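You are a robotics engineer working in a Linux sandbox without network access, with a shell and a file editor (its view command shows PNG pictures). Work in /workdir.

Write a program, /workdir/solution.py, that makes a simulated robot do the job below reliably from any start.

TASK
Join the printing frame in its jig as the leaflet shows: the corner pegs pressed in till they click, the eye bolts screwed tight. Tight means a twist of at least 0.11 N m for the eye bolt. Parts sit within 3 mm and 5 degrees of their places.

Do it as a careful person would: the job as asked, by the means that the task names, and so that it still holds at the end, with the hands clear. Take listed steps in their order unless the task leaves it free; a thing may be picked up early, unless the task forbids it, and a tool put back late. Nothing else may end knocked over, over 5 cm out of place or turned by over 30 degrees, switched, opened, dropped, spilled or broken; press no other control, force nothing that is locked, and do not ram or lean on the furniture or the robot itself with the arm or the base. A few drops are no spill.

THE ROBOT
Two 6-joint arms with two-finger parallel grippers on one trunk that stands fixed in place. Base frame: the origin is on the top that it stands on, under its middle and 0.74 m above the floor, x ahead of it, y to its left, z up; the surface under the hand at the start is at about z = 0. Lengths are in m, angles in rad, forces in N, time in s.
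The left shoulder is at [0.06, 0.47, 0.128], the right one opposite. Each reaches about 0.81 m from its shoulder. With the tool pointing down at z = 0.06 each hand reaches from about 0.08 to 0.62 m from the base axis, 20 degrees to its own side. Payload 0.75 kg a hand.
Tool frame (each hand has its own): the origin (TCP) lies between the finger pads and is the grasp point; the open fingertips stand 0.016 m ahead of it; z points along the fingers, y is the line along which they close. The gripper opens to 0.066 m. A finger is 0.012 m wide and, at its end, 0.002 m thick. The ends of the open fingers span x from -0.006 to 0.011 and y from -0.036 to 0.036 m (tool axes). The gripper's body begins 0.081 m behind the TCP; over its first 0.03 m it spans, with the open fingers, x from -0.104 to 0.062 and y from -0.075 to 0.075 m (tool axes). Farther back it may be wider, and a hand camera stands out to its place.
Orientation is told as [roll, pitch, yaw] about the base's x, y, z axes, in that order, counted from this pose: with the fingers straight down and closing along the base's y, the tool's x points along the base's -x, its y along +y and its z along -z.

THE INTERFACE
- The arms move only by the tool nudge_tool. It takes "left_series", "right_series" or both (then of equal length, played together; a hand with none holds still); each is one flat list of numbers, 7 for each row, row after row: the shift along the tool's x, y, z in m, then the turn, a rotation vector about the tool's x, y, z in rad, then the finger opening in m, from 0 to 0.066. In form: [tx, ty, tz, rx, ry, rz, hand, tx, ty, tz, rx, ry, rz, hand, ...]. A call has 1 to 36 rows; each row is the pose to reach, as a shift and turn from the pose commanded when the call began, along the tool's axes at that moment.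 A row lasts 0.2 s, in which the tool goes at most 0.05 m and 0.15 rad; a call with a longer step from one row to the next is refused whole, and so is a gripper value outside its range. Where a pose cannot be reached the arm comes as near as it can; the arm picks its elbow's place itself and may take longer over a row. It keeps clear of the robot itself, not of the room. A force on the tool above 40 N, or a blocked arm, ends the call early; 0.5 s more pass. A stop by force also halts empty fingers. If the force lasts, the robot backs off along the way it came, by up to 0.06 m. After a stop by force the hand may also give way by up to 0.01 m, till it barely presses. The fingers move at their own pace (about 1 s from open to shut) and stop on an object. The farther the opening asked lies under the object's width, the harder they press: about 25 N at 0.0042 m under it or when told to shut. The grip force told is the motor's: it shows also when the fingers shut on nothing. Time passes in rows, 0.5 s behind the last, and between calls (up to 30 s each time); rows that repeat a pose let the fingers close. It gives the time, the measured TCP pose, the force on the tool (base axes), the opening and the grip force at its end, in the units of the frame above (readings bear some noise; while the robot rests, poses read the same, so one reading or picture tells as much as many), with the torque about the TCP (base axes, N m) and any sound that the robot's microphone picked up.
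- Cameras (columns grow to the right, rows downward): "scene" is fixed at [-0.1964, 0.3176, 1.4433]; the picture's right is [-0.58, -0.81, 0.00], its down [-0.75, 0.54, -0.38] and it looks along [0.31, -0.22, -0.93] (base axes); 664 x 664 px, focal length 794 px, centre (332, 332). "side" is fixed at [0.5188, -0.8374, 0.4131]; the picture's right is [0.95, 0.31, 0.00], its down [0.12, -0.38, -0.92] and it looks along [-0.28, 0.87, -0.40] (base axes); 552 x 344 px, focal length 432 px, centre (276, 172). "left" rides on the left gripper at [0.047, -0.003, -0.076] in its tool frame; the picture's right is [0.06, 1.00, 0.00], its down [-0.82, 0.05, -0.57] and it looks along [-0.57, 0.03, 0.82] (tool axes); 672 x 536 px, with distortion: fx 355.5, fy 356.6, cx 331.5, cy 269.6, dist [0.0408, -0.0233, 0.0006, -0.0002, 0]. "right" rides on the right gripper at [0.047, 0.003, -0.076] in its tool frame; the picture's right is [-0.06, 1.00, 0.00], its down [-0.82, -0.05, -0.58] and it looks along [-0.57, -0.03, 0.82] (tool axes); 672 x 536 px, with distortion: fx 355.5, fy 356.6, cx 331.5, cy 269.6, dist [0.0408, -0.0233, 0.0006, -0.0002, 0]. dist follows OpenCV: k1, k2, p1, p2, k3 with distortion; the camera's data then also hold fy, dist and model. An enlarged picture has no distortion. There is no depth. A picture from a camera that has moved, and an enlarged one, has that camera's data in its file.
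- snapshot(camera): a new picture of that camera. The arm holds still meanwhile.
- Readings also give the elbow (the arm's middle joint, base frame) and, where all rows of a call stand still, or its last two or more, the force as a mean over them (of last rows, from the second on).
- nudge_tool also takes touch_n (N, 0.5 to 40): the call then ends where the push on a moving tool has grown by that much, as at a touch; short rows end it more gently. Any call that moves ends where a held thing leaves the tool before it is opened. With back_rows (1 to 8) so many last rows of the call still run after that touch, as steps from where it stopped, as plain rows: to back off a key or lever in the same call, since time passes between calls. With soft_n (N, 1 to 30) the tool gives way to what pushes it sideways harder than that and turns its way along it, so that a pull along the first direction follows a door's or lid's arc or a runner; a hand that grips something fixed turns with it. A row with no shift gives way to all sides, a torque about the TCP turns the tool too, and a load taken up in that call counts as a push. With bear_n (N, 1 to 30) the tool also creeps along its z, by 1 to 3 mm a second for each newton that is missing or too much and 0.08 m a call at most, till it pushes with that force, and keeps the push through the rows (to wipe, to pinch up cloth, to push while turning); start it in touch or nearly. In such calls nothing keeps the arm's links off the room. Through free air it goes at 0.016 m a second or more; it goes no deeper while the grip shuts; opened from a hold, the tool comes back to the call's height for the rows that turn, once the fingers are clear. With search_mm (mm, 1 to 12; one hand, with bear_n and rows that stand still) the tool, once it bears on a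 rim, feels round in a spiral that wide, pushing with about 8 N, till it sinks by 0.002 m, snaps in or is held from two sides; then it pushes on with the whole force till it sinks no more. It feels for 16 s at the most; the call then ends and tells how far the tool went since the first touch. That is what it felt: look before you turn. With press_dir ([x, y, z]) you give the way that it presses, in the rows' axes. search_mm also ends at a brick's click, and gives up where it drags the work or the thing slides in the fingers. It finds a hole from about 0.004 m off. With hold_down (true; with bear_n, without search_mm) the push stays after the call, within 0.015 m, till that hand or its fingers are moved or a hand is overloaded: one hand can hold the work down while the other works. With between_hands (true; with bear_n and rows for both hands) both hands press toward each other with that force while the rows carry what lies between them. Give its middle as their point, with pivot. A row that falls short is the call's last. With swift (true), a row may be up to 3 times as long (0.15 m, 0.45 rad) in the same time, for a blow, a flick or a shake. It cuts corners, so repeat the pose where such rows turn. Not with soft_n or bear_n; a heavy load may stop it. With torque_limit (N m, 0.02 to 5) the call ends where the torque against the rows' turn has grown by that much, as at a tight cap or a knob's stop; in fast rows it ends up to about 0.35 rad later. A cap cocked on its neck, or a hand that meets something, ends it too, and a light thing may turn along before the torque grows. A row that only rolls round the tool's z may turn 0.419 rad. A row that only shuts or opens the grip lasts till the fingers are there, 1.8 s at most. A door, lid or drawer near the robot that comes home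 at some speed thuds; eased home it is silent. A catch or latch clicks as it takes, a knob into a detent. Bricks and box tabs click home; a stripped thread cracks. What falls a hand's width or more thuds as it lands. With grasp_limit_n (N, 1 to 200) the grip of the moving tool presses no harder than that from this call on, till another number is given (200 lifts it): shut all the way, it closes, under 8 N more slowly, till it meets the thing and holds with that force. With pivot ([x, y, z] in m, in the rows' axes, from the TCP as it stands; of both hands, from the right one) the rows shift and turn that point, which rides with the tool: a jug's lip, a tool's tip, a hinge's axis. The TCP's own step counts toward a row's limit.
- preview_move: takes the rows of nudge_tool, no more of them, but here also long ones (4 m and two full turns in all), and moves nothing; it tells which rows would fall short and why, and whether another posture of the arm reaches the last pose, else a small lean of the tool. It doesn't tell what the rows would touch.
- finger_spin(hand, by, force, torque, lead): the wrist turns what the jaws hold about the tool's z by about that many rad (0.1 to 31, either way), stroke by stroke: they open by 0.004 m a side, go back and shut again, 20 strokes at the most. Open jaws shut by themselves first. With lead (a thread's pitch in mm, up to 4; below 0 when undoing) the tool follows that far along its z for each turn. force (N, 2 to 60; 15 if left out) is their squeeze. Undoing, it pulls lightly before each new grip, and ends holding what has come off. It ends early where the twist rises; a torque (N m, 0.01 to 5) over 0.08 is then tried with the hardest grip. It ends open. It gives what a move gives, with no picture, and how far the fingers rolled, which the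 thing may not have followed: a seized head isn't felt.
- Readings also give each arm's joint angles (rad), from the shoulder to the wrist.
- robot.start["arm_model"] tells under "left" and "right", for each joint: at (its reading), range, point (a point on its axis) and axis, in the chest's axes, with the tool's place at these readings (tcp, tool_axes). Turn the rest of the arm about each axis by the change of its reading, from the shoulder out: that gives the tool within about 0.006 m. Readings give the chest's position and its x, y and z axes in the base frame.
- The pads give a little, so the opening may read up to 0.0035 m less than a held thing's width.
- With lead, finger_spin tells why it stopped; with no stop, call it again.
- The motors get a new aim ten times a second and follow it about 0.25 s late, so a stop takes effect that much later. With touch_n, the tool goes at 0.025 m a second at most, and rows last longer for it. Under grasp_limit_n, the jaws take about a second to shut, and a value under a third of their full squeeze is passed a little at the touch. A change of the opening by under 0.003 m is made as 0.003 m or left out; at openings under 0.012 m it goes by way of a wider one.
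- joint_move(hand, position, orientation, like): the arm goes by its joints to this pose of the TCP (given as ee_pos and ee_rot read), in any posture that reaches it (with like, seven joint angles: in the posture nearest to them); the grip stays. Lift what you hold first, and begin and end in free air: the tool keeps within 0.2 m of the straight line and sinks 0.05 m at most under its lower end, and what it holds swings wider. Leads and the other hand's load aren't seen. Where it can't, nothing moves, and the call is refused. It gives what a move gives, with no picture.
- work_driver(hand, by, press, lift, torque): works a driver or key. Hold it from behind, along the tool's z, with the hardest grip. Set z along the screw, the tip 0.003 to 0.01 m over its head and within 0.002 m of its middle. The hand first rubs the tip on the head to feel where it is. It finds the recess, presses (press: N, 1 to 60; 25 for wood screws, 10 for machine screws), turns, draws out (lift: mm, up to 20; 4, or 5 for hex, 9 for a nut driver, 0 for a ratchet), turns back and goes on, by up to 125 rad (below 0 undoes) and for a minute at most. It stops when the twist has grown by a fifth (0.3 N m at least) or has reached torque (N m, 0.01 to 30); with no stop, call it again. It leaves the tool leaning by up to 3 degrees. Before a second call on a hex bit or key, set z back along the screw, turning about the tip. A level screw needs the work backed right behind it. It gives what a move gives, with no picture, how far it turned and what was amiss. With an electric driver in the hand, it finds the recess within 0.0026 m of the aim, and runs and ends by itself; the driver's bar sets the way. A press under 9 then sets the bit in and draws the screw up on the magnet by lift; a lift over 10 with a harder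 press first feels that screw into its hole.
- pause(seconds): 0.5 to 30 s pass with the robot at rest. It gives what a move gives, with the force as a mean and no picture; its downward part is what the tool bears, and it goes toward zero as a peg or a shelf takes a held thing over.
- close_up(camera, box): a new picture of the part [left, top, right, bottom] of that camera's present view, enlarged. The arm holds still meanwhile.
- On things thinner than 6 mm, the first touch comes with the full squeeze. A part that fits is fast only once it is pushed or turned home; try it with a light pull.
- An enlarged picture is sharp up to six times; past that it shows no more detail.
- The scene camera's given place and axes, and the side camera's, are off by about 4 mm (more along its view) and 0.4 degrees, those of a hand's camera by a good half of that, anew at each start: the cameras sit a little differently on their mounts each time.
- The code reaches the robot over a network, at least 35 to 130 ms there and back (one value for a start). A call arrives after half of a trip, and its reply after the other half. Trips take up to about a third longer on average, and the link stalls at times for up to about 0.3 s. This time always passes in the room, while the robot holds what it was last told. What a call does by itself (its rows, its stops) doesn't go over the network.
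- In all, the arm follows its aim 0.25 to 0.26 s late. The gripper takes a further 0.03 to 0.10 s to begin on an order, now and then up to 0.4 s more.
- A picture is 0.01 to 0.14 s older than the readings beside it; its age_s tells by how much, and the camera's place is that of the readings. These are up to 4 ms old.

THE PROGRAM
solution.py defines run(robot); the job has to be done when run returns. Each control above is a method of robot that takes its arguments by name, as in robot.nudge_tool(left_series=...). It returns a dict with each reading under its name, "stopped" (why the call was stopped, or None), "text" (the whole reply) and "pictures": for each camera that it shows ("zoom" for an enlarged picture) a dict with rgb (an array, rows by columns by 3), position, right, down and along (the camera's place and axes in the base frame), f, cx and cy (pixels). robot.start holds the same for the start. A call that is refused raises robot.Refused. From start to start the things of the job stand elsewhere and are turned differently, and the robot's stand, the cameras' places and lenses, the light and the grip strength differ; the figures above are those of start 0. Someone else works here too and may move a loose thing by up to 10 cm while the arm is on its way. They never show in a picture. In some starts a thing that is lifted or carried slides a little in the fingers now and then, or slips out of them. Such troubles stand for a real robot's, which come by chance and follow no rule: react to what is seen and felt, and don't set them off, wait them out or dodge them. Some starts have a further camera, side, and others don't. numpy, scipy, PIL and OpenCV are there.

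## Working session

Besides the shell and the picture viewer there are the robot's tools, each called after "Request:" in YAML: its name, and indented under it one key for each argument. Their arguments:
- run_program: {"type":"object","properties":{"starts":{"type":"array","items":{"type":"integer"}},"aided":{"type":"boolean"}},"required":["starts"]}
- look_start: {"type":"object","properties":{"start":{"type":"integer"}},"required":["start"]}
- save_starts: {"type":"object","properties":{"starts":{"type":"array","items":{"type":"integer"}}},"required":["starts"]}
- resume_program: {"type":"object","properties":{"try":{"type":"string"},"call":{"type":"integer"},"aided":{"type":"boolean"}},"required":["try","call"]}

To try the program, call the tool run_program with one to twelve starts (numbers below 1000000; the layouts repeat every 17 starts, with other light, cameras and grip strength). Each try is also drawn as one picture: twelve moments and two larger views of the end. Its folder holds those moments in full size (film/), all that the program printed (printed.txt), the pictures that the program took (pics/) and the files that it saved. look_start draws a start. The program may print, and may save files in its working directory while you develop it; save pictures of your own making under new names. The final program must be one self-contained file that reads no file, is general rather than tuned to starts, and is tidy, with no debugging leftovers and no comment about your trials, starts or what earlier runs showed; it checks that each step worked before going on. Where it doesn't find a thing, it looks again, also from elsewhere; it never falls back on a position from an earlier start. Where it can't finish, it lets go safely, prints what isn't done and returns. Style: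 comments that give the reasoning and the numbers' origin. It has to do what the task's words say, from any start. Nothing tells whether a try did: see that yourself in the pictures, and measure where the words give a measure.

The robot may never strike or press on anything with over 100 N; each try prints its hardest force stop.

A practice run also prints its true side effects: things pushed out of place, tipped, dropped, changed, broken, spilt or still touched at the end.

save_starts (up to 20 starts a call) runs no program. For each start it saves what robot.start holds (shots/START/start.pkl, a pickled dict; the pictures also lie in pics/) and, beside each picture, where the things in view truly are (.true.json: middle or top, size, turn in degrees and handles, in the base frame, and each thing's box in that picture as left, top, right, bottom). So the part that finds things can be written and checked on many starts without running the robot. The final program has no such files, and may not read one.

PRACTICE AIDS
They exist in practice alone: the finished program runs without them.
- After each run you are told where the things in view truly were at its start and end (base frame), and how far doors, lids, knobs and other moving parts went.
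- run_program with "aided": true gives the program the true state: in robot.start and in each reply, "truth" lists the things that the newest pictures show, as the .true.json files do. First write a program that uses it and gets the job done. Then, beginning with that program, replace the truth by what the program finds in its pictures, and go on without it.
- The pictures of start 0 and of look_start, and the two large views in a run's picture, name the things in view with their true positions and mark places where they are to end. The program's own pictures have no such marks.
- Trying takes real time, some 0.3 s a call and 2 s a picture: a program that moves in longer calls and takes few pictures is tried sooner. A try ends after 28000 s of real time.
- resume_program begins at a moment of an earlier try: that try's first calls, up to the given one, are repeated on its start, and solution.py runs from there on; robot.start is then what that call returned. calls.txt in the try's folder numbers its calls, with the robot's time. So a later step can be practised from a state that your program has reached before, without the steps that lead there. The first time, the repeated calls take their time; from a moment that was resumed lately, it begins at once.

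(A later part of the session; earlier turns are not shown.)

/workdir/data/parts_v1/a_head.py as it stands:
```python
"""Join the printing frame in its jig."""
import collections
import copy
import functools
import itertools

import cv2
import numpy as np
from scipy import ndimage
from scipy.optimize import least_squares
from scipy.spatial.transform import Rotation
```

```bash
cd /workdir/dev; cat parts/a_head.py parts/b_geom.py parts/c_vision.py
```

```text
"""Join the printing frame in its jig, in the leaflet's order: the two long bars, the two short
ones on top, four pegs pressed in till they click, two eye bolts screwed tight.

The scene camera gives a plan of the bench, in which the parts are found by their shapes. The
arms' readings are some millimetres and degrees off, so each picture from a hand is matched to
that plan and corrects a model of its arm. Every part is looked at before it is taken, in the
fingers, and in its place. After any setback the hands are emptied, the things are found anew
and the work goes on from where it stands.

The file runs from the bottom up: poses, pictures, shapes, finding, moving, planning, the job.
"""
import collections
import contextlib
import copy
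import functools
import itertools
import re

import cv2
import numpy as np
from scipy import ndimage
from scipy.optimize import linprog
from scipy.spatial.transform import Rotation


# ---------------------------------------------------------------- poses and kinematics

X, Y, Z = np.eye(3)
DOWN = np.diag([-1.0, 1.0, -1.0])  # the tool's axes at roll = pitch = yaw = 0
inv, norm, rad = np.linalg.inv, np.linalg.norm, np.radians


def unit(v):
    return v / np.maximum(norm(v, axis=-1, keepdims=True), 1e-12)


def wrap(angle, period=2 * np.pi):
    return (angle + period / 2) % period - period / 2


def turn(vector):
    return cv2.Rodrigues(np.asarray(vector, float))[0]


def rotvec(R):
    return Rotation.from_matrix(R[:3, :3]).as_rotvec()


def pose(R=np.eye(3), p=(0, 0, 0)):
    T = np.eye(4)
    T[:3, :3], T[:3, 3] = R, p
    return T


def shift(p):
    return pose(p=p)


def flat(x, y, z, yaw):
    return pose(turn(Z * yaw), (x, y, z))


def heading(v):
    return np.arctan2(v[1], v[0])


def headings(step):
    """All round, at that many degrees apart."""
    return rad(range(0, 360, step))


def between(a, b):
    return np.arctan2(norm(np.cross(a, b)), np.dot(a, b))


def swing(a, b):
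    """The shortest turn that takes direction a to direction b."""
    return turn(unit(np.cross(a, b)) * between(a, b))


def carry(T, points):
    return np.asarray(points) @ T[:3, :3].T + T[:3, 3]


def nudged(T, step):
    """T shifted by step[:3] and turned about its own origin by step[3:], in the outer axes."""
    return pose(turn(step[3:]) @ T[:3, :3], T[:3, 3] + step[:3])


def gap(A, B):
    """The step for which nudged(A, step) is B."""
    return np.r_[B[:3, 3] - A[:3, 3], rotvec(B[:3, :3] @ A[:3, :3].T)]


class Chain:
    """One arm's kinematics: waist, shoulder, elbow, then a roll-pitch-roll wrist.

    Lengths and ranges come from robot.start["arm_model"]. Its third joint is a dummy, and the
    left arm counts its three rolling joints the other way round; here both arms count alike.
    """
    REAL = [0, 1, 3, 4, 5, 6]

    def __init__(self, model, chest):
        points = np.array(model["point"])[self.REAL] + chest
        mirror = np.sign(model["axis"][0][2])
        self.sign = np.array([mirror, 1, 1, mirror, 1, mirror])
        q = self.joints(model["at"])
        self.low, self.high = np.array(model["range"])[self.REAL].T
        self.shoulder = points[1]
        self.upper = (turn(Z * q[0]) @ turn(Y * q[1])).T @ (points[2] - points[1]) * (1, 0, 1)
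        self.fore = norm(points[4] - points[2])
        self.hand = norm(np.add(model["tcp"], chest) - points[4])

    def joints(self, reading):
        return np.array(reading)[self.REAL] * self.sign

    def frames(self, q):
        """The tool's pose, a point on each joint's axis, and the axes."""
        waist = turn(Z * q[0])
        elbow = self.shoulder + waist @ turn(Y * q[1]) @ self.upper
        fore = waist @ turn(Y * (q[1] + q[2] - np.pi / 2)) @ turn(X * q[3])
        wrist = elbow + fore[:, 0] * self.fore
        R = fore @ turn(Y * q[4]) @ turn(X * q[5]) @ turn(Y * np.pi / 2)
        points = np.array([self.shoulder, self.shoulder, elbow, wrist, wrist, wrist])
        axes = np.array([Z, waist[:, 1], waist[:, 1], fore[:, 0], fore[:, 1], R[:, 2]])
        return pose(R, wrist + R[:, 2] * self.hand), points, axes

    def tool(self, q):
        return self.frames(q)[0]

    def solve(self, T, near=None):
        """Joint angles for the tool pose T (elbow up), or None if it is too far away.

        With near, the wrist's angles are those next to it, even beyond a joint's range.
        """
        wrist = T[:3, 3] - T[:3, 2] * self.hand - self.shoulder
        out, far, upper = np.hypot(*wrist[:2]), norm(wrist), norm(self.upper)
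        cosine = (upper ** 2 + far ** 2 - self.fore ** 2) / (2 * upper * far)
        if abs(cosine) > 1:
            return None
        lean = np.arctan2(out, wrist[2]) - np.arccos(cosine)
        shoulder = lean - np.arctan2(self.upper[0], self.upper[2])
        pitch = np.arctan2(out - upper * np.sin(lean), wrist[2] - upper * np.cos(lean))
        fore = turn(Z * heading(wrist)) @ turn(Y * (pitch - np.pi / 2))
        M = fore.T @ T[:3, :3] @ turn(-Y * np.pi / 2)
        q = np.array([heading(wrist), shoulder, pitch - shoulder, np.arctan2(M[1, 0], -M[2, 0]),
                      np.arccos(np.clip(M[0, 0], -1, 1)), np.arctan2(M[0, 1], M[0, 2])])
        return q if near is None else near + wrap(q - near)

    def margin(self, q):
        return min((q - self.low).min(), (self.high - q).min())


# ---------------------------------------------------------------- pictures

def blur(image, sigma):
    return cv2.GaussianBlur(image, (0, 0), sigma)


def disc(radius):
    return cv2.getStructuringElement(cv2.MORPH_ELLIPSE, (2 * int(radius) + 1,) * 2)


def grow(mask, radius):
    return cv2.dilate(mask.astype(np.uint8), disc(radius)) > 0


def shrink(mask, radius):
    return cv2.erode(mask.astype(np.uint8), disc(radius)) > 0


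def median(image, seen, width):
    """A median filter over the seen pixels: the others become black and white in turn."""
    chequer = (np.indices(seen.shape).sum(0) % 2 * 255).T
    filled = np.where(seen.T, np.clip(image, 0, 255).T, chequer).T
    return cv2.medianBlur(np.ascontiguousarray(filled, np.uint8), int(width) | 1).astype(np.float32)


def opponents(colours):
    """Logarithms of brightness, of red over green and of yellow over blue."""
    r, g, b = np.moveaxis(np.log(colours + 8), -1, 0)
    return np.stack([(r + g + b) / 3, 1.5 * (r - g), (r + g) / 2 - b], -1)


def ground_grid(low, high, cell, z=0.0):
    """Points of a level plane; as a picture, its columns follow x and its rows y."""
    x, y = np.meshgrid(np.arange(low[0], high[0], cell, dtype=np.float32),
                       np.arange(low[1], high[1], cell, dtype=np.float32))
    return np.stack([x, y, np.full_like(x, z)], -1)


class View:
    """A pinhole picture and the pose of its camera. hidden marks pixels that the robot covers."""

    def __init__(self, rgb, focal, centre, T):
        self.rgb, self.focal, self.centre, self.T = rgb, focal, np.asarray(centre, float), T
        self.hidden = np.zeros(rgb.shape[:2], np.uint8)

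    @classmethod
    def of(cls, picture):
        # The given centre counts from the picture's corner, arrays from the first pixel's middle.
        f, centre = picture["f"], np.array([picture["cx"], picture["cy"]]) - 0.5
        axes = np.array([picture["right"], picture["down"], picture["along"]]).T
        T = pose(Rotation.from_matrix(axes).as_matrix(), picture["position"])
        view = cls(np.ascontiguousarray(picture["rgb"]), f, centre, T)
        if picture.get("dist") is not None:
            K = np.array([[f, 0, centre[0]], [0, f, centre[1]], [0, 0, 1]])
            lens = K.copy()
            lens[1, 1] = picture.get("fy", f)
            maps = cv2.initUndistortRectifyMap(lens, np.array(picture["dist"], float), None, K,
                                               view.hidden.shape[::-1], cv2.CV_32FC1)
            view.rgb = cv2.remap(view.rgb, *maps, cv2.INTER_CUBIC, borderMode=cv2.BORDER_REPLICATE)
            view.hidden = cv2.remap(view.hidden, *maps, cv2.INTER_NEAREST, borderValue=1)
        return view

    @property
    def eye(self):
        return self.T[:3, 3]

    def project(self, points):
        local = (np.asarray(points) - self.eye) @ self.T[:3, :3]
        return local[..., :2] / np.maximum(local[..., 2:], 1e-3) * self.focal + self.centre

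    def on_plane(self, pixels, z):
        xy = (np.asarray(pixels, float) - self.centre) / self.focal
        rays = xy @ self.T[:3, :2].T + self.T[:3, 2]
        return self.eye + rays * (z - self.eye[2]) / np.minimum(rays[..., 2:], -1e-3)

    def scale(self, point):
        """Pixels to the metre at that point."""
        return self.focal / max((point - self.eye) @ self.T[:3, 2], 0.02)

    def sample(self, pixels):
        """Colours at a 2-D array of pixel positions, and which of them are really seen."""
        pixels = np.clip(pixels, -9, 9999).astype(np.float32)
        colours = cv2.remap(self.rgb, pixels, None, cv2.INTER_LINEAR,
                            borderMode=cv2.BORDER_REPLICATE)
        hidden = cv2.remap(self.hidden, pixels, None, cv2.INTER_NEAREST, borderValue=1)
        return colours.astype(np.float32), hidden == 0

    def without(self, bodies, margin=0):
        view = copy.copy(self)
        view.hidden = self.hidden.copy()
        view.hide(bodies, margin)
        return view

    def covered(self, bodies, margin):
        """A mask of what the bodies cover."""
        return View(self.rgb, self.focal, self.centre, self.T).without(bodies, margin).hidden > 0

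    def softened(self, sigma):
        """A copy that may be sampled sparsely without aliasing."""
        view = copy.copy(self)
        if sigma > 0.6:
            view.rgb = blur(self.rgb, sigma)
        return view

    def look_at(self, points):
        return self.sample(self.project(points))

    def hide(self, bodies, margin=0):
        """Mark what convex bodies (each given by its corners) cover."""
        for corners in bodies:
            depth = (corners - self.eye) @ self.T[:3, 2] - 0.01
            front, back = depth > 0, depth <= 0
            if not front.any():
                continue
            # What lies behind the camera is cut off, 1 cm ahead of it.
            share = (depth[front, None] / (depth[front, None] - depth[back]))[..., None]
            cut = corners[front, None] * (1 - share) + corners[back] * share
            pixels = self.project(np.vstack([corners[front], cut.reshape(-1, 3)]))
            hull = cv2.convexHull(np.clip(pixels, -3e4, 3e4).round().astype(np.int32))
            cv2.fillConvexPoly(self.hidden, hull, 1)
            if margin:
                cv2.polylines(self.hidden, [hull], True, 1, 2 * margin)


def plan_view(eye, low, high, cell):
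    """A blank view from the same eye, looking straight down, to paste several pictures into."""
    size = np.ceil(np.subtract(high, low) / cell).astype(int)
    centre = ((eye[0] - low[0]) / cell, (high[1] - eye[1]) / cell)
    view = View(np.zeros((size[1], size[0], 3), np.uint8), eye[2] / cell, centre,
                pose(np.diag([1.0, -1.0, -1.0]), eye))
    view.hidden[:] = 1
    return view


def paste(plan, view):
    """Both share one eye, so a homography maps one on the other whatever the depth."""
    rows, columns = view.hidden.shape
    corners = np.float32([[0, 0], [columns, 0], [columns, rows], [0, rows]])
    H = cv2.getPerspectiveTransform(corners, np.float32(plan.project(view.on_plane(corners, 0))))
    size = plan.hidden.shape[::-1]
    seen = shrink(cv2.warpPerspective(1 - view.hidden, H, size, flags=cv2.INTER_NEAREST), 2)
    plan.rgb[seen] = cv2.warpPerspective(view.rgb, H, size, flags=cv2.INTER_CUBIC)[seen]
    plan.hidden[seen] = 0


def grain(colours, usable):
    """The fine pattern of a surface, free of exposure, colour cast and soft shadows.

    Band-passed logarithms of brightness and of two colour ratios; tanh keeps a few hard edges
    from outvoting the faint streaks and paint spots.
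    """
    weight = usable.astype(np.float32)
    channels = opponents(colours) * weight[..., None]
    fine, wide = (blur(channels, s) / (blur(weight, s)[..., None] + 1e-3) for s in (1.0, 5.0))
    return np.tanh((fine - wide) / 0.06) * weight[..., None]


def match_patches(first, second, usable, reach, half=18, stride=18):
    """Where patches of first lie in second: (row, column, shift, sharpness of the peak)."""
    found = []
    share = cv2.blur(usable.astype(np.float32), (2 * half + 1,) * 2)
    edge = half + reach
    for i in range(edge, len(first) - edge, stride):
        for j in range(edge, first.shape[1] - edge, stride):
            if share[i, j] < 0.65 or not usable[i, j]:
                continue
            score = cv2.matchTemplate(second[i - edge:i + edge + 1, j - edge:j + edge + 1],
                                      first[i - half:i + half + 1, j - half:j + half + 1],
                                      cv2.TM_CCORR_NORMED)
            _, best, _, (u, v) = cv2.minMaxLoc(score)
            if best < 0.4 or min(u, v) == 0 or max(u, v) == 2 * reach:
                continue
            s = score[v - 1:v + 2, u - 1:u + 2].astype(float)
            cross = (s[0, 2] + s[2, 0] - s[0, 0] - s[2, 2]) / 4
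            bend = np.array([[2 * best - s[1, 0] - s[1, 2], cross],
                             [cross, 2 * best - s[0, 1] - s[2, 1]]])
            if np.linalg.det(bend) > 1e-6:
                slope = np.array([s[1, 2] - s[1, 0], s[2, 1] - s[0, 1]]) / 2
                offset = np.array([u, v]) - reach + np.clip(np.linalg.solve(bend, slope), -1, 1)
                found.append((i, j, offset, np.linalg.cholesky(bend / (1.1 - best)).T))
    return found
```

View /workdir/runs/045_start310/film.png

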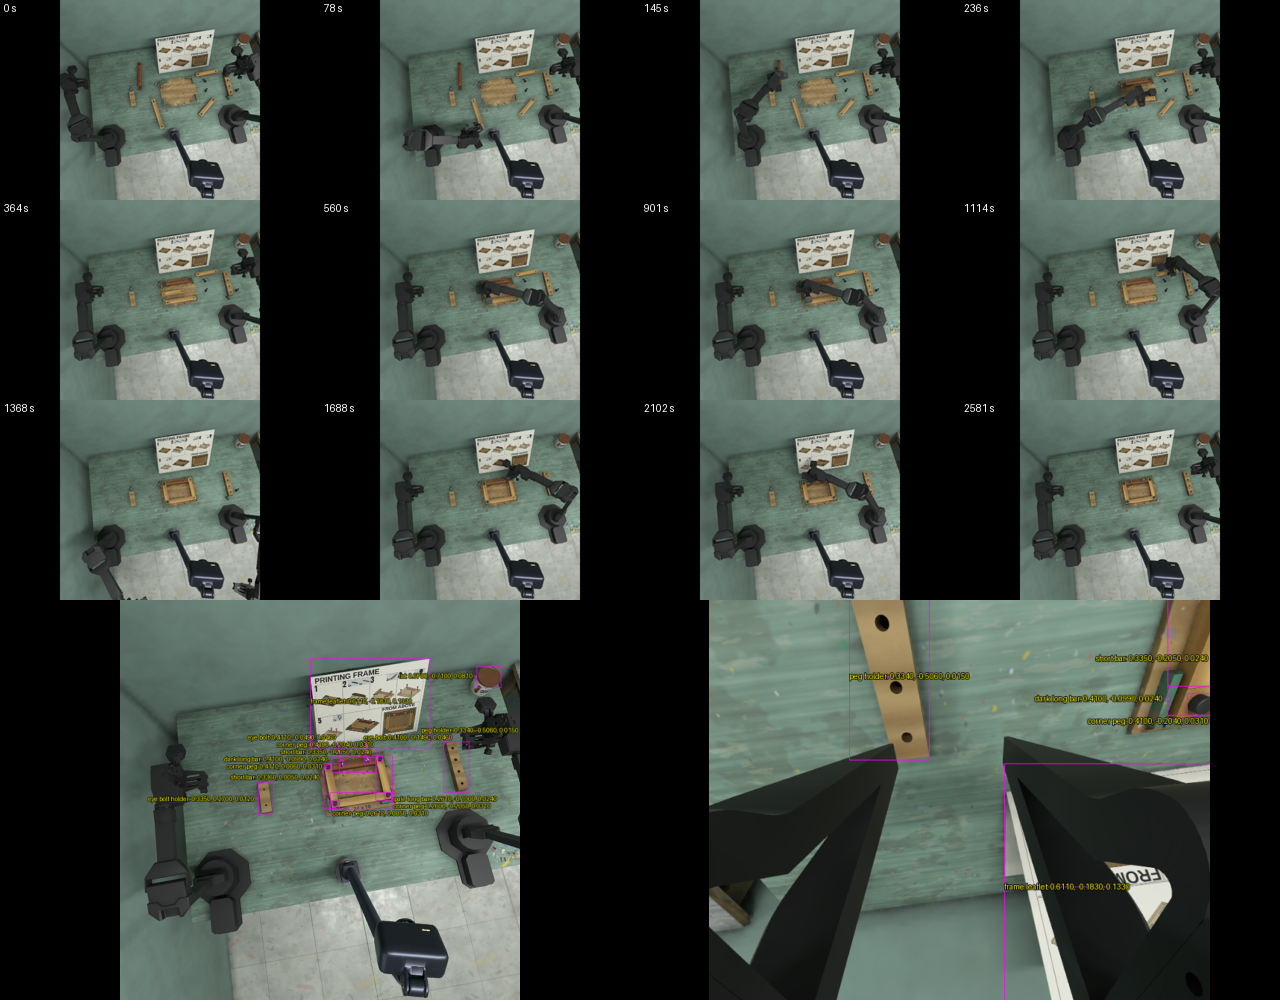

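```bash
cd /workdir; head -5 runs/045_start310/calls.txt; tail -30 runs/045_start310/calls.txt; cat dev/parts/h_arm.py
```

```text
1 0.9 s joint_move
2 1.7 s joint_move
3 3.8 s nudge_tool
4 5.7 s nudge_tool
5 8.0 s nudge_tool
1939 2542.8 s nudge_tool
1940 2543.7 s joint_move
1941 2546.7 s nudge_tool
1942 2548.1 s nudge_tool
1943 2551.2 s joint_move
1944 2552.1 s joint_move
1945 2553.7 s nudge_tool
1946 2554.6 s joint_move
1947 2557.4 s nudge_tool
1948 2558.3 s joint_move
1949 2560.8 s nudge_tool
1950 2561.7 s joint_move
1951 2562.6 s joint_move
1952 2563.5 s joint_move
1953 2564.3 s joint_move
1954 2565.2 s joint_move
1955 2566.1 s joint_move
1956 2566.9 s joint_move
1957 2567.8 s joint_move
1958 2568.7 s joint_move
1959 2569.5 s joint_move
1960 2570.4 s joint_move
1961 2571.2 s joint_move
1962 2572.7 s nudge_tool
1963 2573.6 s joint_move
1964 2576.5 s nudge_tool
1965 2579.3 s nudge_tool
1966 2579.5 s close_up
1967 2580.5 s joint_move
1968 2581.4 s joint_move


# ---------------------------------------------------------------- moving an arm

OPEN = 0.066
HOVER = 0.045  # the hand stops this far above a thing or a place, to look
STIFFNESS = np.array([300, 260, 200, 150, 130, 40])  # N m/rad, from the joints' give under a push
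FOLDED = np.array([0, -0.25, 1.85, 0, 1.55, 0])  # the hand 0.28 m out and 0.2 m up, pointing down


def above(T, height=HOVER):
    return shift(Z * height) @ T


def way_out(H):
    """The steepest direction in which the fingers slide along what lies between them."""
    return unit(Z - H[:3, 1] * H[2, 1])


class TrueChain:
    """The arm as it really stands in the room: the nominal chain with 18 small errors.

    These are six joint offsets, the stretch of two links, the shift and tilt of its base and of
    its fingertips. SPREAD is how large each may be; together they leave some 0.2 mm unexplained.
    """
    SPREAD = np.array([15, 7, 5, 45, 35, 45, 4, 4, 10, 10, 1.5, 5, 7, 1.2, 0.3, 1.2, 3, 3]) / 1000

    def __init__(self, chain, errors):
        self.errors, self.chain = errors, copy.copy(chain)
        self.chain.upper = chain.upper * (1 + errors[6])
        self.chain.fore = chain.fore * (1 + errors[7])
        self.base = nudged(shift(chain.shoulder), np.r_[errors[8:13], 0]) @ shift(-chain.shoulder)
        self.tip = nudged(TIP, np.r_[errors[13:], 0])

    def hand(self, q):
        return self.base @ self.chain.tool(q + self.errors[:6]) @ self.tip

    def solve(self, T):
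        q = self.chain.solve(inv(self.base) @ T @ inv(self.tip))
        return None if q is None else wrap(q - self.errors[:6])


@functools.lru_cache
def hand_balls(opening):
    """Points on the fingers and balls round the gripper, its two cameras and the wrist."""
    fingers = [(x * (0.005 + 0.36 * d), way * (opening / 2 + y), -d, 0)
               for d in (0, 0.006, 0.012, 0.019, 0.027, 0.04, 0.06)
               for y in (0.1 * d, 0.002 + 0.45 * d) for x in (-1, 0, 1) for way in (1, -1)]
    body = [(0, y, -0.112, 0.03) for y in (-0.055, 0, 0.055)]
    body += [(0.045, 0, -0.108, 0.022), (-0.05, 0, -0.13, 0.03), (-0.09, 0, -0.132, 0.031),
             (0, 0, -0.16, 0.045), (0, 0, -0.215, 0.045)]
    return np.array(fingers + body)


def moved_balls(T, balls):
    return np.c_[carry(T, balls[:, :3]), balls[:, 3]]


class Arm:
    """Joint angles q are as read; poses are the fingertips' true ones in the room."""

    def __init__(self, robot, side):
        start = robot.start
        self.robot, self.side, self.room = robot, side, None
        self.chain = Chain(start["arm_model"][side], np.array(start["chest position"]))
        self.true = TrueChain(self.chain, 0 * TrueChain.SPREAD)
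        self.doubt = np.diag(TrueChain.SPREAD ** 2)
        self.inward = -np.sign(self.chain.shoulder[1])
        self.held, self.in_hand, self.held_width, self.clicks = None, np.eye(4), 0.0, 0
        self.note(start)
        self.aim, self.trim, self.opening = self.q, np.zeros((2, 6)), OPEN
        self.width_bias = self.read("width") - OPEN
        self.first_view = View.of(start["pictures"][side])
        self.mount, self.told_mount = None, inv(self.chain.tool(self.q)) @ self.first_view.T

    # ---- readings

    def note(self, reply):
        self.reply = reply
        self.clicks += bool(re.search("heard:.*(snap|click)", reply["text"]))
        R = Rotation.from_euler("xyz", self.read("ee_rot")).as_matrix()
        T = pose(R @ DOWN, self.read("ee_pos"))
        coarse = self.chain.joints(self.read("joint angles"))
        fine = self.chain.solve(T, coarse)  # the pose is read more finely than the angles
        self.q = coarse if fine is None or np.abs(fine - coarse).max() > 0.2 else fine
        return reply

    def read(self, name):
        return np.array(self.reply[f"{self.side}_{name}"])

    @property
    def hand(self):
        return self.true.hand(self.q)

    @property
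    def width(self):
        return max(0.0, float(self.read("width") - self.width_bias))

    @property
    def borne(self):
        """Whether something bears the hand; in free air the force reads up to 4 N."""
        return self.read("force")[2] > 7

    def balls(self, q, opening=None):
        """Balls that cover the hand and the arm."""
        _, joints, _ = self.chain.frames(q)
        opening = max(self.opening, self.width) if opening is None else opening
        links = np.vstack([np.linspace(*joints[1:3], 5)[3:], np.linspace(*joints[2:4], 6)])
        return np.vstack([moved_balls(self.true.hand(q), hand_balls(round(opening, 3))),
                          np.c_[carry(self.true.base, links), np.full(len(links), 0.045)]])

    # ---- looking

    def find_mount(self, view):
        """The camera sits some millimetres off its told place; the open fingers show where.
        Whatever is dark behind them may pose as their outline, so each pixel is taken from the
        lighter of two pictures: this one and the first."""
        view = copy.copy(view)
        view.rgb, view.T = np.maximum(view.rgb, self.first_view.rgb), self.told_mount
        slack, reaches = [0.004] * 6, (0.003, 0.003, 0.0015, 0.001, 0.0006)
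        fingers = best_of(fit_edges(Fingers(OPEN), TIP, [view], slack, reaches, step)
                          for step in itertools.product((-0.006, -0.002, 0.002, 0.006), repeat=3))
        return inv(fingers[0]) @ self.told_mount

    def look(self):
        """A picture from this hand. The ground in it shows where the hand truly is."""
        view = View.of(self.robot.snapshot(camera=self.side)["pictures"][self.side])
        if self.mount is None:
            self.mount = self.find_mount(view)
        q = self.chain.solve(view.T @ inv(self.told_mount), self.q)
        self.q = self.q if q is None else q
        view.T = self.hand @ self.mount
        view.hide([carry(self.hand, b) for b in Fingers(self.width).bodies()], 2)
        held = [carry(self.hand @ self.in_hand, self.held.shape.corners)] if self.held else []
        # The errors drift a little with posture and load.
        self.doubt += np.diag(np.minimum(TrueChain.SPREAD / 50, 0.0004) ** 2)
        J = self.sensitivity()
        slack = 3 * np.sqrt(np.diag(J @ self.doubt @ J.T) @ (1, 1, 1, 0.02, 0.02, 0.02))
        for reach in (np.clip(slack, 0.005, 0.04), 0.02):
            bare = view.without(self.room.bodies() + held, 5)
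            information = self.room.ground.locate(bare, reach)
            if information is not None:
                self.learn(bare.T, inv(information) + np.diag(np.repeat([0.0001, 0.0007], 3) ** 2))
                break
        view.T = self.hand @ self.mount
        return view

    def sensitivity(self):
        """How the camera's pose changes with each of the arm's errors."""
        camera, steps = self.hand @ self.mount, np.eye(len(self.doubt)) * 1e-5
        chains = [TrueChain(self.chain, self.true.errors + step) for step in steps]
        return np.array([gap(camera, c.hand(self.q) @ self.mount) for c in chains]).T / 1e-5

    def learn(self, camera, noise):
        """Correct the arm's errors by one sighting of its camera (an iterated Kalman step)."""
        before = self.true.errors
        for _ in range(3):
            J = self.sensitivity()
            gain = self.doubt @ J.T @ inv(J @ self.doubt @ J.T + noise)
            miss = gap(self.hand @ self.mount, camera) + J @ (self.true.errors - before)
            self.true = TrueChain(self.chain, before + gain @ miss)
        self.doubt -= gain @ J @ self.doubt

    # ---- moving

    def lead(self, q, way):
        """How far the aims must lie beyond q: by the sag under gravity and, for a joint that is to
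        move (way 1 or -1), by its friction's dead band. Both were read off slow moves to and fro;
        the trim learns what differs on the day."""
        _, joints, _ = self.chain.frames(q)
        out, fore = norm((joints[3] - joints[1])[:2]), norm((joints[3] - joints[2])[:2])
        sag = np.array([0, -0.037 * out, -0.035 * fore, 0, 0, 0])
        band = np.array([0.0022, 0.005 + 0.017 * out, 0.0065, 0.0025, 0.0025, 0.002])
        return sag + self.trim[0] + way * (band + self.trim[1])

    def call(self, control, aim, options):
        try:
            self.note(control(**options))
        except self.robot.Refused as refusal:
            raise Refusal(f"the {self.side} arm refuses a move: {refusal}") from None
        self.aim = aim
        if self.reply["stopped"] or "bear_n" in options:  # then the robot has moved its own aim
            self.aim = self.q + self.lead(self.q, 0)
        if self.held and self.width < max(0.0012, self.held_width - 0.005):
            raise Setback(f"a {self.held.kind} has slipped from the fingers")
        return self.reply

    def rows(self, aims):
        """Rows count from the pose last commanded, which is self.aim's."""
        steps = [inv(self.chain.tool(self.aim)) @ self.chain.tool(aim) for aim in aims]
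        rows = [(*T[:3, 3], *rotvec(T), self.opening) for T in steps]
        return {f"{self.side}_series": np.ravel(rows).tolist()}

    def send(self, aims, **options):
        return self.call(self.robot.nudge_tool, aims[-1], self.rows(aims) | options)

    def reach(self, T):
        q = self.true.solve(T)
        if q is None or self.chain.margin(q) < 0.02 or np.abs(q - self.q).max() > 4.5:
            raise Setback(f"the {self.side} arm can't reach there")
        return q

    def follow(self, path):
        """Go through joint angles in free air. Rows end a millimetre or two off their aim."""
        if np.abs(self.aim - self.q - self.lead(self.q, 0)).max() > 0.04:
            self.rise(0)  # something has held the arm back from its last aim
        aims = [q + self.lead(q, 0) for q in path]
        for k in range(0, len(aims), 36):
            self.send(aims[k:k + 36])
            self.unhindered()

    def unhindered(self):
        if self.reply["stopped"]:
            raise Setback(f"the {self.side} arm was stopped: {self.reply['stopped']}")

    def step(self, T, free=True, push=0.0):
        """A short move by the joints, which repeats to 0.5 mm. A joint that is nearly right is
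        aimed at the middle of its dead band, where it rests. Misses in free air teach the trim.

        To push down at T (N), each joint is aimed on by as much as it will give under that load.
        """
        goal = self.reach(T)
        tool, joints, axes = self.chain.frames(goal)
        goal -= push * np.cross(axes, tool[:3, 3] - joints)[:, 2] / STIFFNESS
        nearly = np.abs(goal - self.q) <= (0.0008, 0.0012, 0.0015, 0.002, 0.002, 0.002)
        way = np.sign(goal - self.q) * ~nearly
        aim = goal + self.lead(goal, way)
        tool = self.chain.tool(aim)
        self.call(self.robot.joint_move, aim, dict(
            hand=self.side, position=tool[:3, 3].tolist(),
            like=np.insert(aim * self.chain.sign, 2, 0).tolist(),
            orientation=Rotation.from_matrix(tool[:3, :3] @ DOWN).as_euler("xyz").tolist()))
        if free:
            self.unhindered()
            way *= not self.borne
            miss = np.clip(goal - self.q, -0.008, 0.008)
            self.trim += miss * np.array([0.3 * way ** 2, 0.07 * way])

    def settle(self, T, within=0.0004):
        """Step to T until the readings agree. Sideways errors count most."""
        for _ in range(7):
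            self.step(T)
            if self.borne or norm(gap(self.hand, T) * (1, 1, 0.4, 0.02, 0.02, 0.08)) < within:
                break

    def grip(self, opening, **options):
        self.opening = float(np.clip(opening, 0, OPEN))
        self.send([self.aim] * 2, **options)
        return self.width

    def hold(self, thing, in_hand):
        self.held, self.in_hand, self.held_width = thing, in_hand, self.width

    def sweep(self, goal, lift=0.0, pull=0.0):
        """Joint angles on the way to goal, eased, and raised and drawn in along the middle."""
        t = np.linspace(0, 1, 41)[:, None]
        bulge = lift * np.array([0, -1, 0, 0, 1, 0]) + pull * np.array([0, -1, 1.1, 0, -0.1, 0])
        path = self.q + (goal - self.q) * t * t * (3 - 2 * t) + bulge * (1 - (2 * t - 1) ** 4)
        tools = [self.chain.tool(q) for q in path]
        steps = np.array([gap(a, b) for a, b in zip(tools, tools[1:])])
        # At the fastest, a row goes 0.036 m or 0.11 rad, well within the limits.
        shares = [norm(steps[:, :3], axis=1) / 0.036, norm(steps[:, 3:], axis=1) / 0.11,
                  np.abs(np.diff(path, axis=0)).max(1) / 0.15]
        rows = np.r_[0, np.cumsum(np.max(shares, 0))]
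        pace = np.convolve(np.ones(int(rows[-1]) + 1), np.ones(4))
        at = np.cumsum(pace) / pace.sum() * rows[-1]
        return np.array([np.interp(at, rows, column) for column in path.T]).T

    def sweep_balls(self, path):
        """For each point of the path, the balls of the arm and of what it holds."""
        load = self.held.shape.balls if self.held else np.zeros((0, 4))
        loads = [moved_balls(self.true.hand(q) @ self.in_hand, load) for q in path]
        return np.concatenate([[self.balls(q) for q in path], loads], 1)

    def route(self, goal):
        """The lowest path to those joint angles that keeps 15 mm from everything, less near its
        ends; failing that, one that keeps 5 mm."""
        lifts, pulls = (0.02, 0.06, 0.12, 0.2, 0.35), (0, 0.15, -0.15, 0.35, -0.35, 0.6)
        ways = sorted(itertools.product(lifts, pulls), key=lambda way: 4 * way[0] + abs(way[1]))
        tight = min(0, self.room.clearance(self.sweep_balls([self.q])[0]) - 0.001)
        for margin, (lift, pull) in itertools.product((0.015, 0.005), ways):
            path = np.vstack([self.q, self.sweep(goal, lift, pull)])
            balls = self.sweep_balls([path[-1], *path, *(path[1:] + path[:-1]) / 2])
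            ahead, behind = (norm(balls[..., :3] - end[:, :3], axis=-1) for end in balls[:2])
            balls[..., 3] += np.minimum(margin, np.minimum(ahead / 8, tight + behind / 8))
            if self.chain.margin(path) > 0.02 and self.room.clearance(balls.reshape(-1, 4)) > 0:
                return path[1:]
        raise Setback(f"the {self.side} arm finds no clear way")

    def travel(self, T):
        goal = self.true.solve(T)
        if goal is None:
            raise Setback(f"the {self.side} arm can't reach there")
        self.follow(self.route(goal))
        self.step(T)

    def ease(self, T):
        """How much leeway the joints have at the pose T; below 0 it can't be used.

        A straight elbow (0.2 rad) and a straight wrist can't be steered finely.
        """
        q = self.true.solve(T)
        return -1.0 if q is None else min(self.chain.margin(q) - 0.08, q[2] - 0.45, q[4] - 0.3)

    def permits(self, T):
        """The robot keeps a hand up to 4 cm off its own stand, so near there it is asked."""
        q = self.true.solve(T)
        balls = self.balls(q)
        if all((t.distance(balls[:, :3]) - balls[:, 3]).min() > 0.04 for t in self.room.stands):
            return True
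        return "no clear posture" not in self.robot.preview_move(**self.rows([q]))["text"]

    def fold(self, waist=0.0):
        """Draw the hand up and in, then swing it; at 0 it is out of the other arm's reach."""
        for angle in (self.q[0], waist):
            if np.abs(self.q - np.r_[angle, FOLDED[1:]]).max() > 0.1:
                self.follow(self.sweep(np.r_[angle, FOLDED[1:]], 0.05 * (angle != waist)))

    def lower(self, T, pace=0.003, firm=12, way=Z):
        """Go straight down to T in steps, or until something holds the hand up: the more it lags,
        the less than firm (N) it takes to tell that. Gives how far short it has stayed."""
        short = way @ (self.hand - T)[:3, 3]
        for aimed in np.linspace(short, 0, 2 + int(max(short, 0) / pace))[1:]:
            self.step(shift(way * aimed) @ T, free=False)
            short = way @ (self.hand - T)[:3, 3]
            if self.read("force")[2] > max(2.5, firm - 3000 * (short - aimed)):
                break
        return short

    def push(self, T, force):
        """Push down from where the hand has got to; gives how far above T it is then."""
        self.step(above(T, self.hand[2, 3] - T[2, 3]), False, force)
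        return self.hand[2, 3] - T[2, 3]

    def feel(self, force, width):
        """Bear down and feel round for a hole (width in mm). That may end with the hand pushing
        sideways, so that it would jump on opening: it is relaxed afterwards."""
        down = -Z @ self.chain.tool(self.aim)[:3, :3]
        self.send([self.aim] * 3, bear_n=force, press_dir=down.tolist(), search_mm=width)
        self.rise(0)

    def rise(self, by):
        """Joint moves are refused very near the robot itself; a row gets away from there."""
        T = above(self.hand, by)
        try:
            self.step(T, free=False)
        except Refusal:
            self.send([self.reach(T) + self.lead(self.q, 0)])
```

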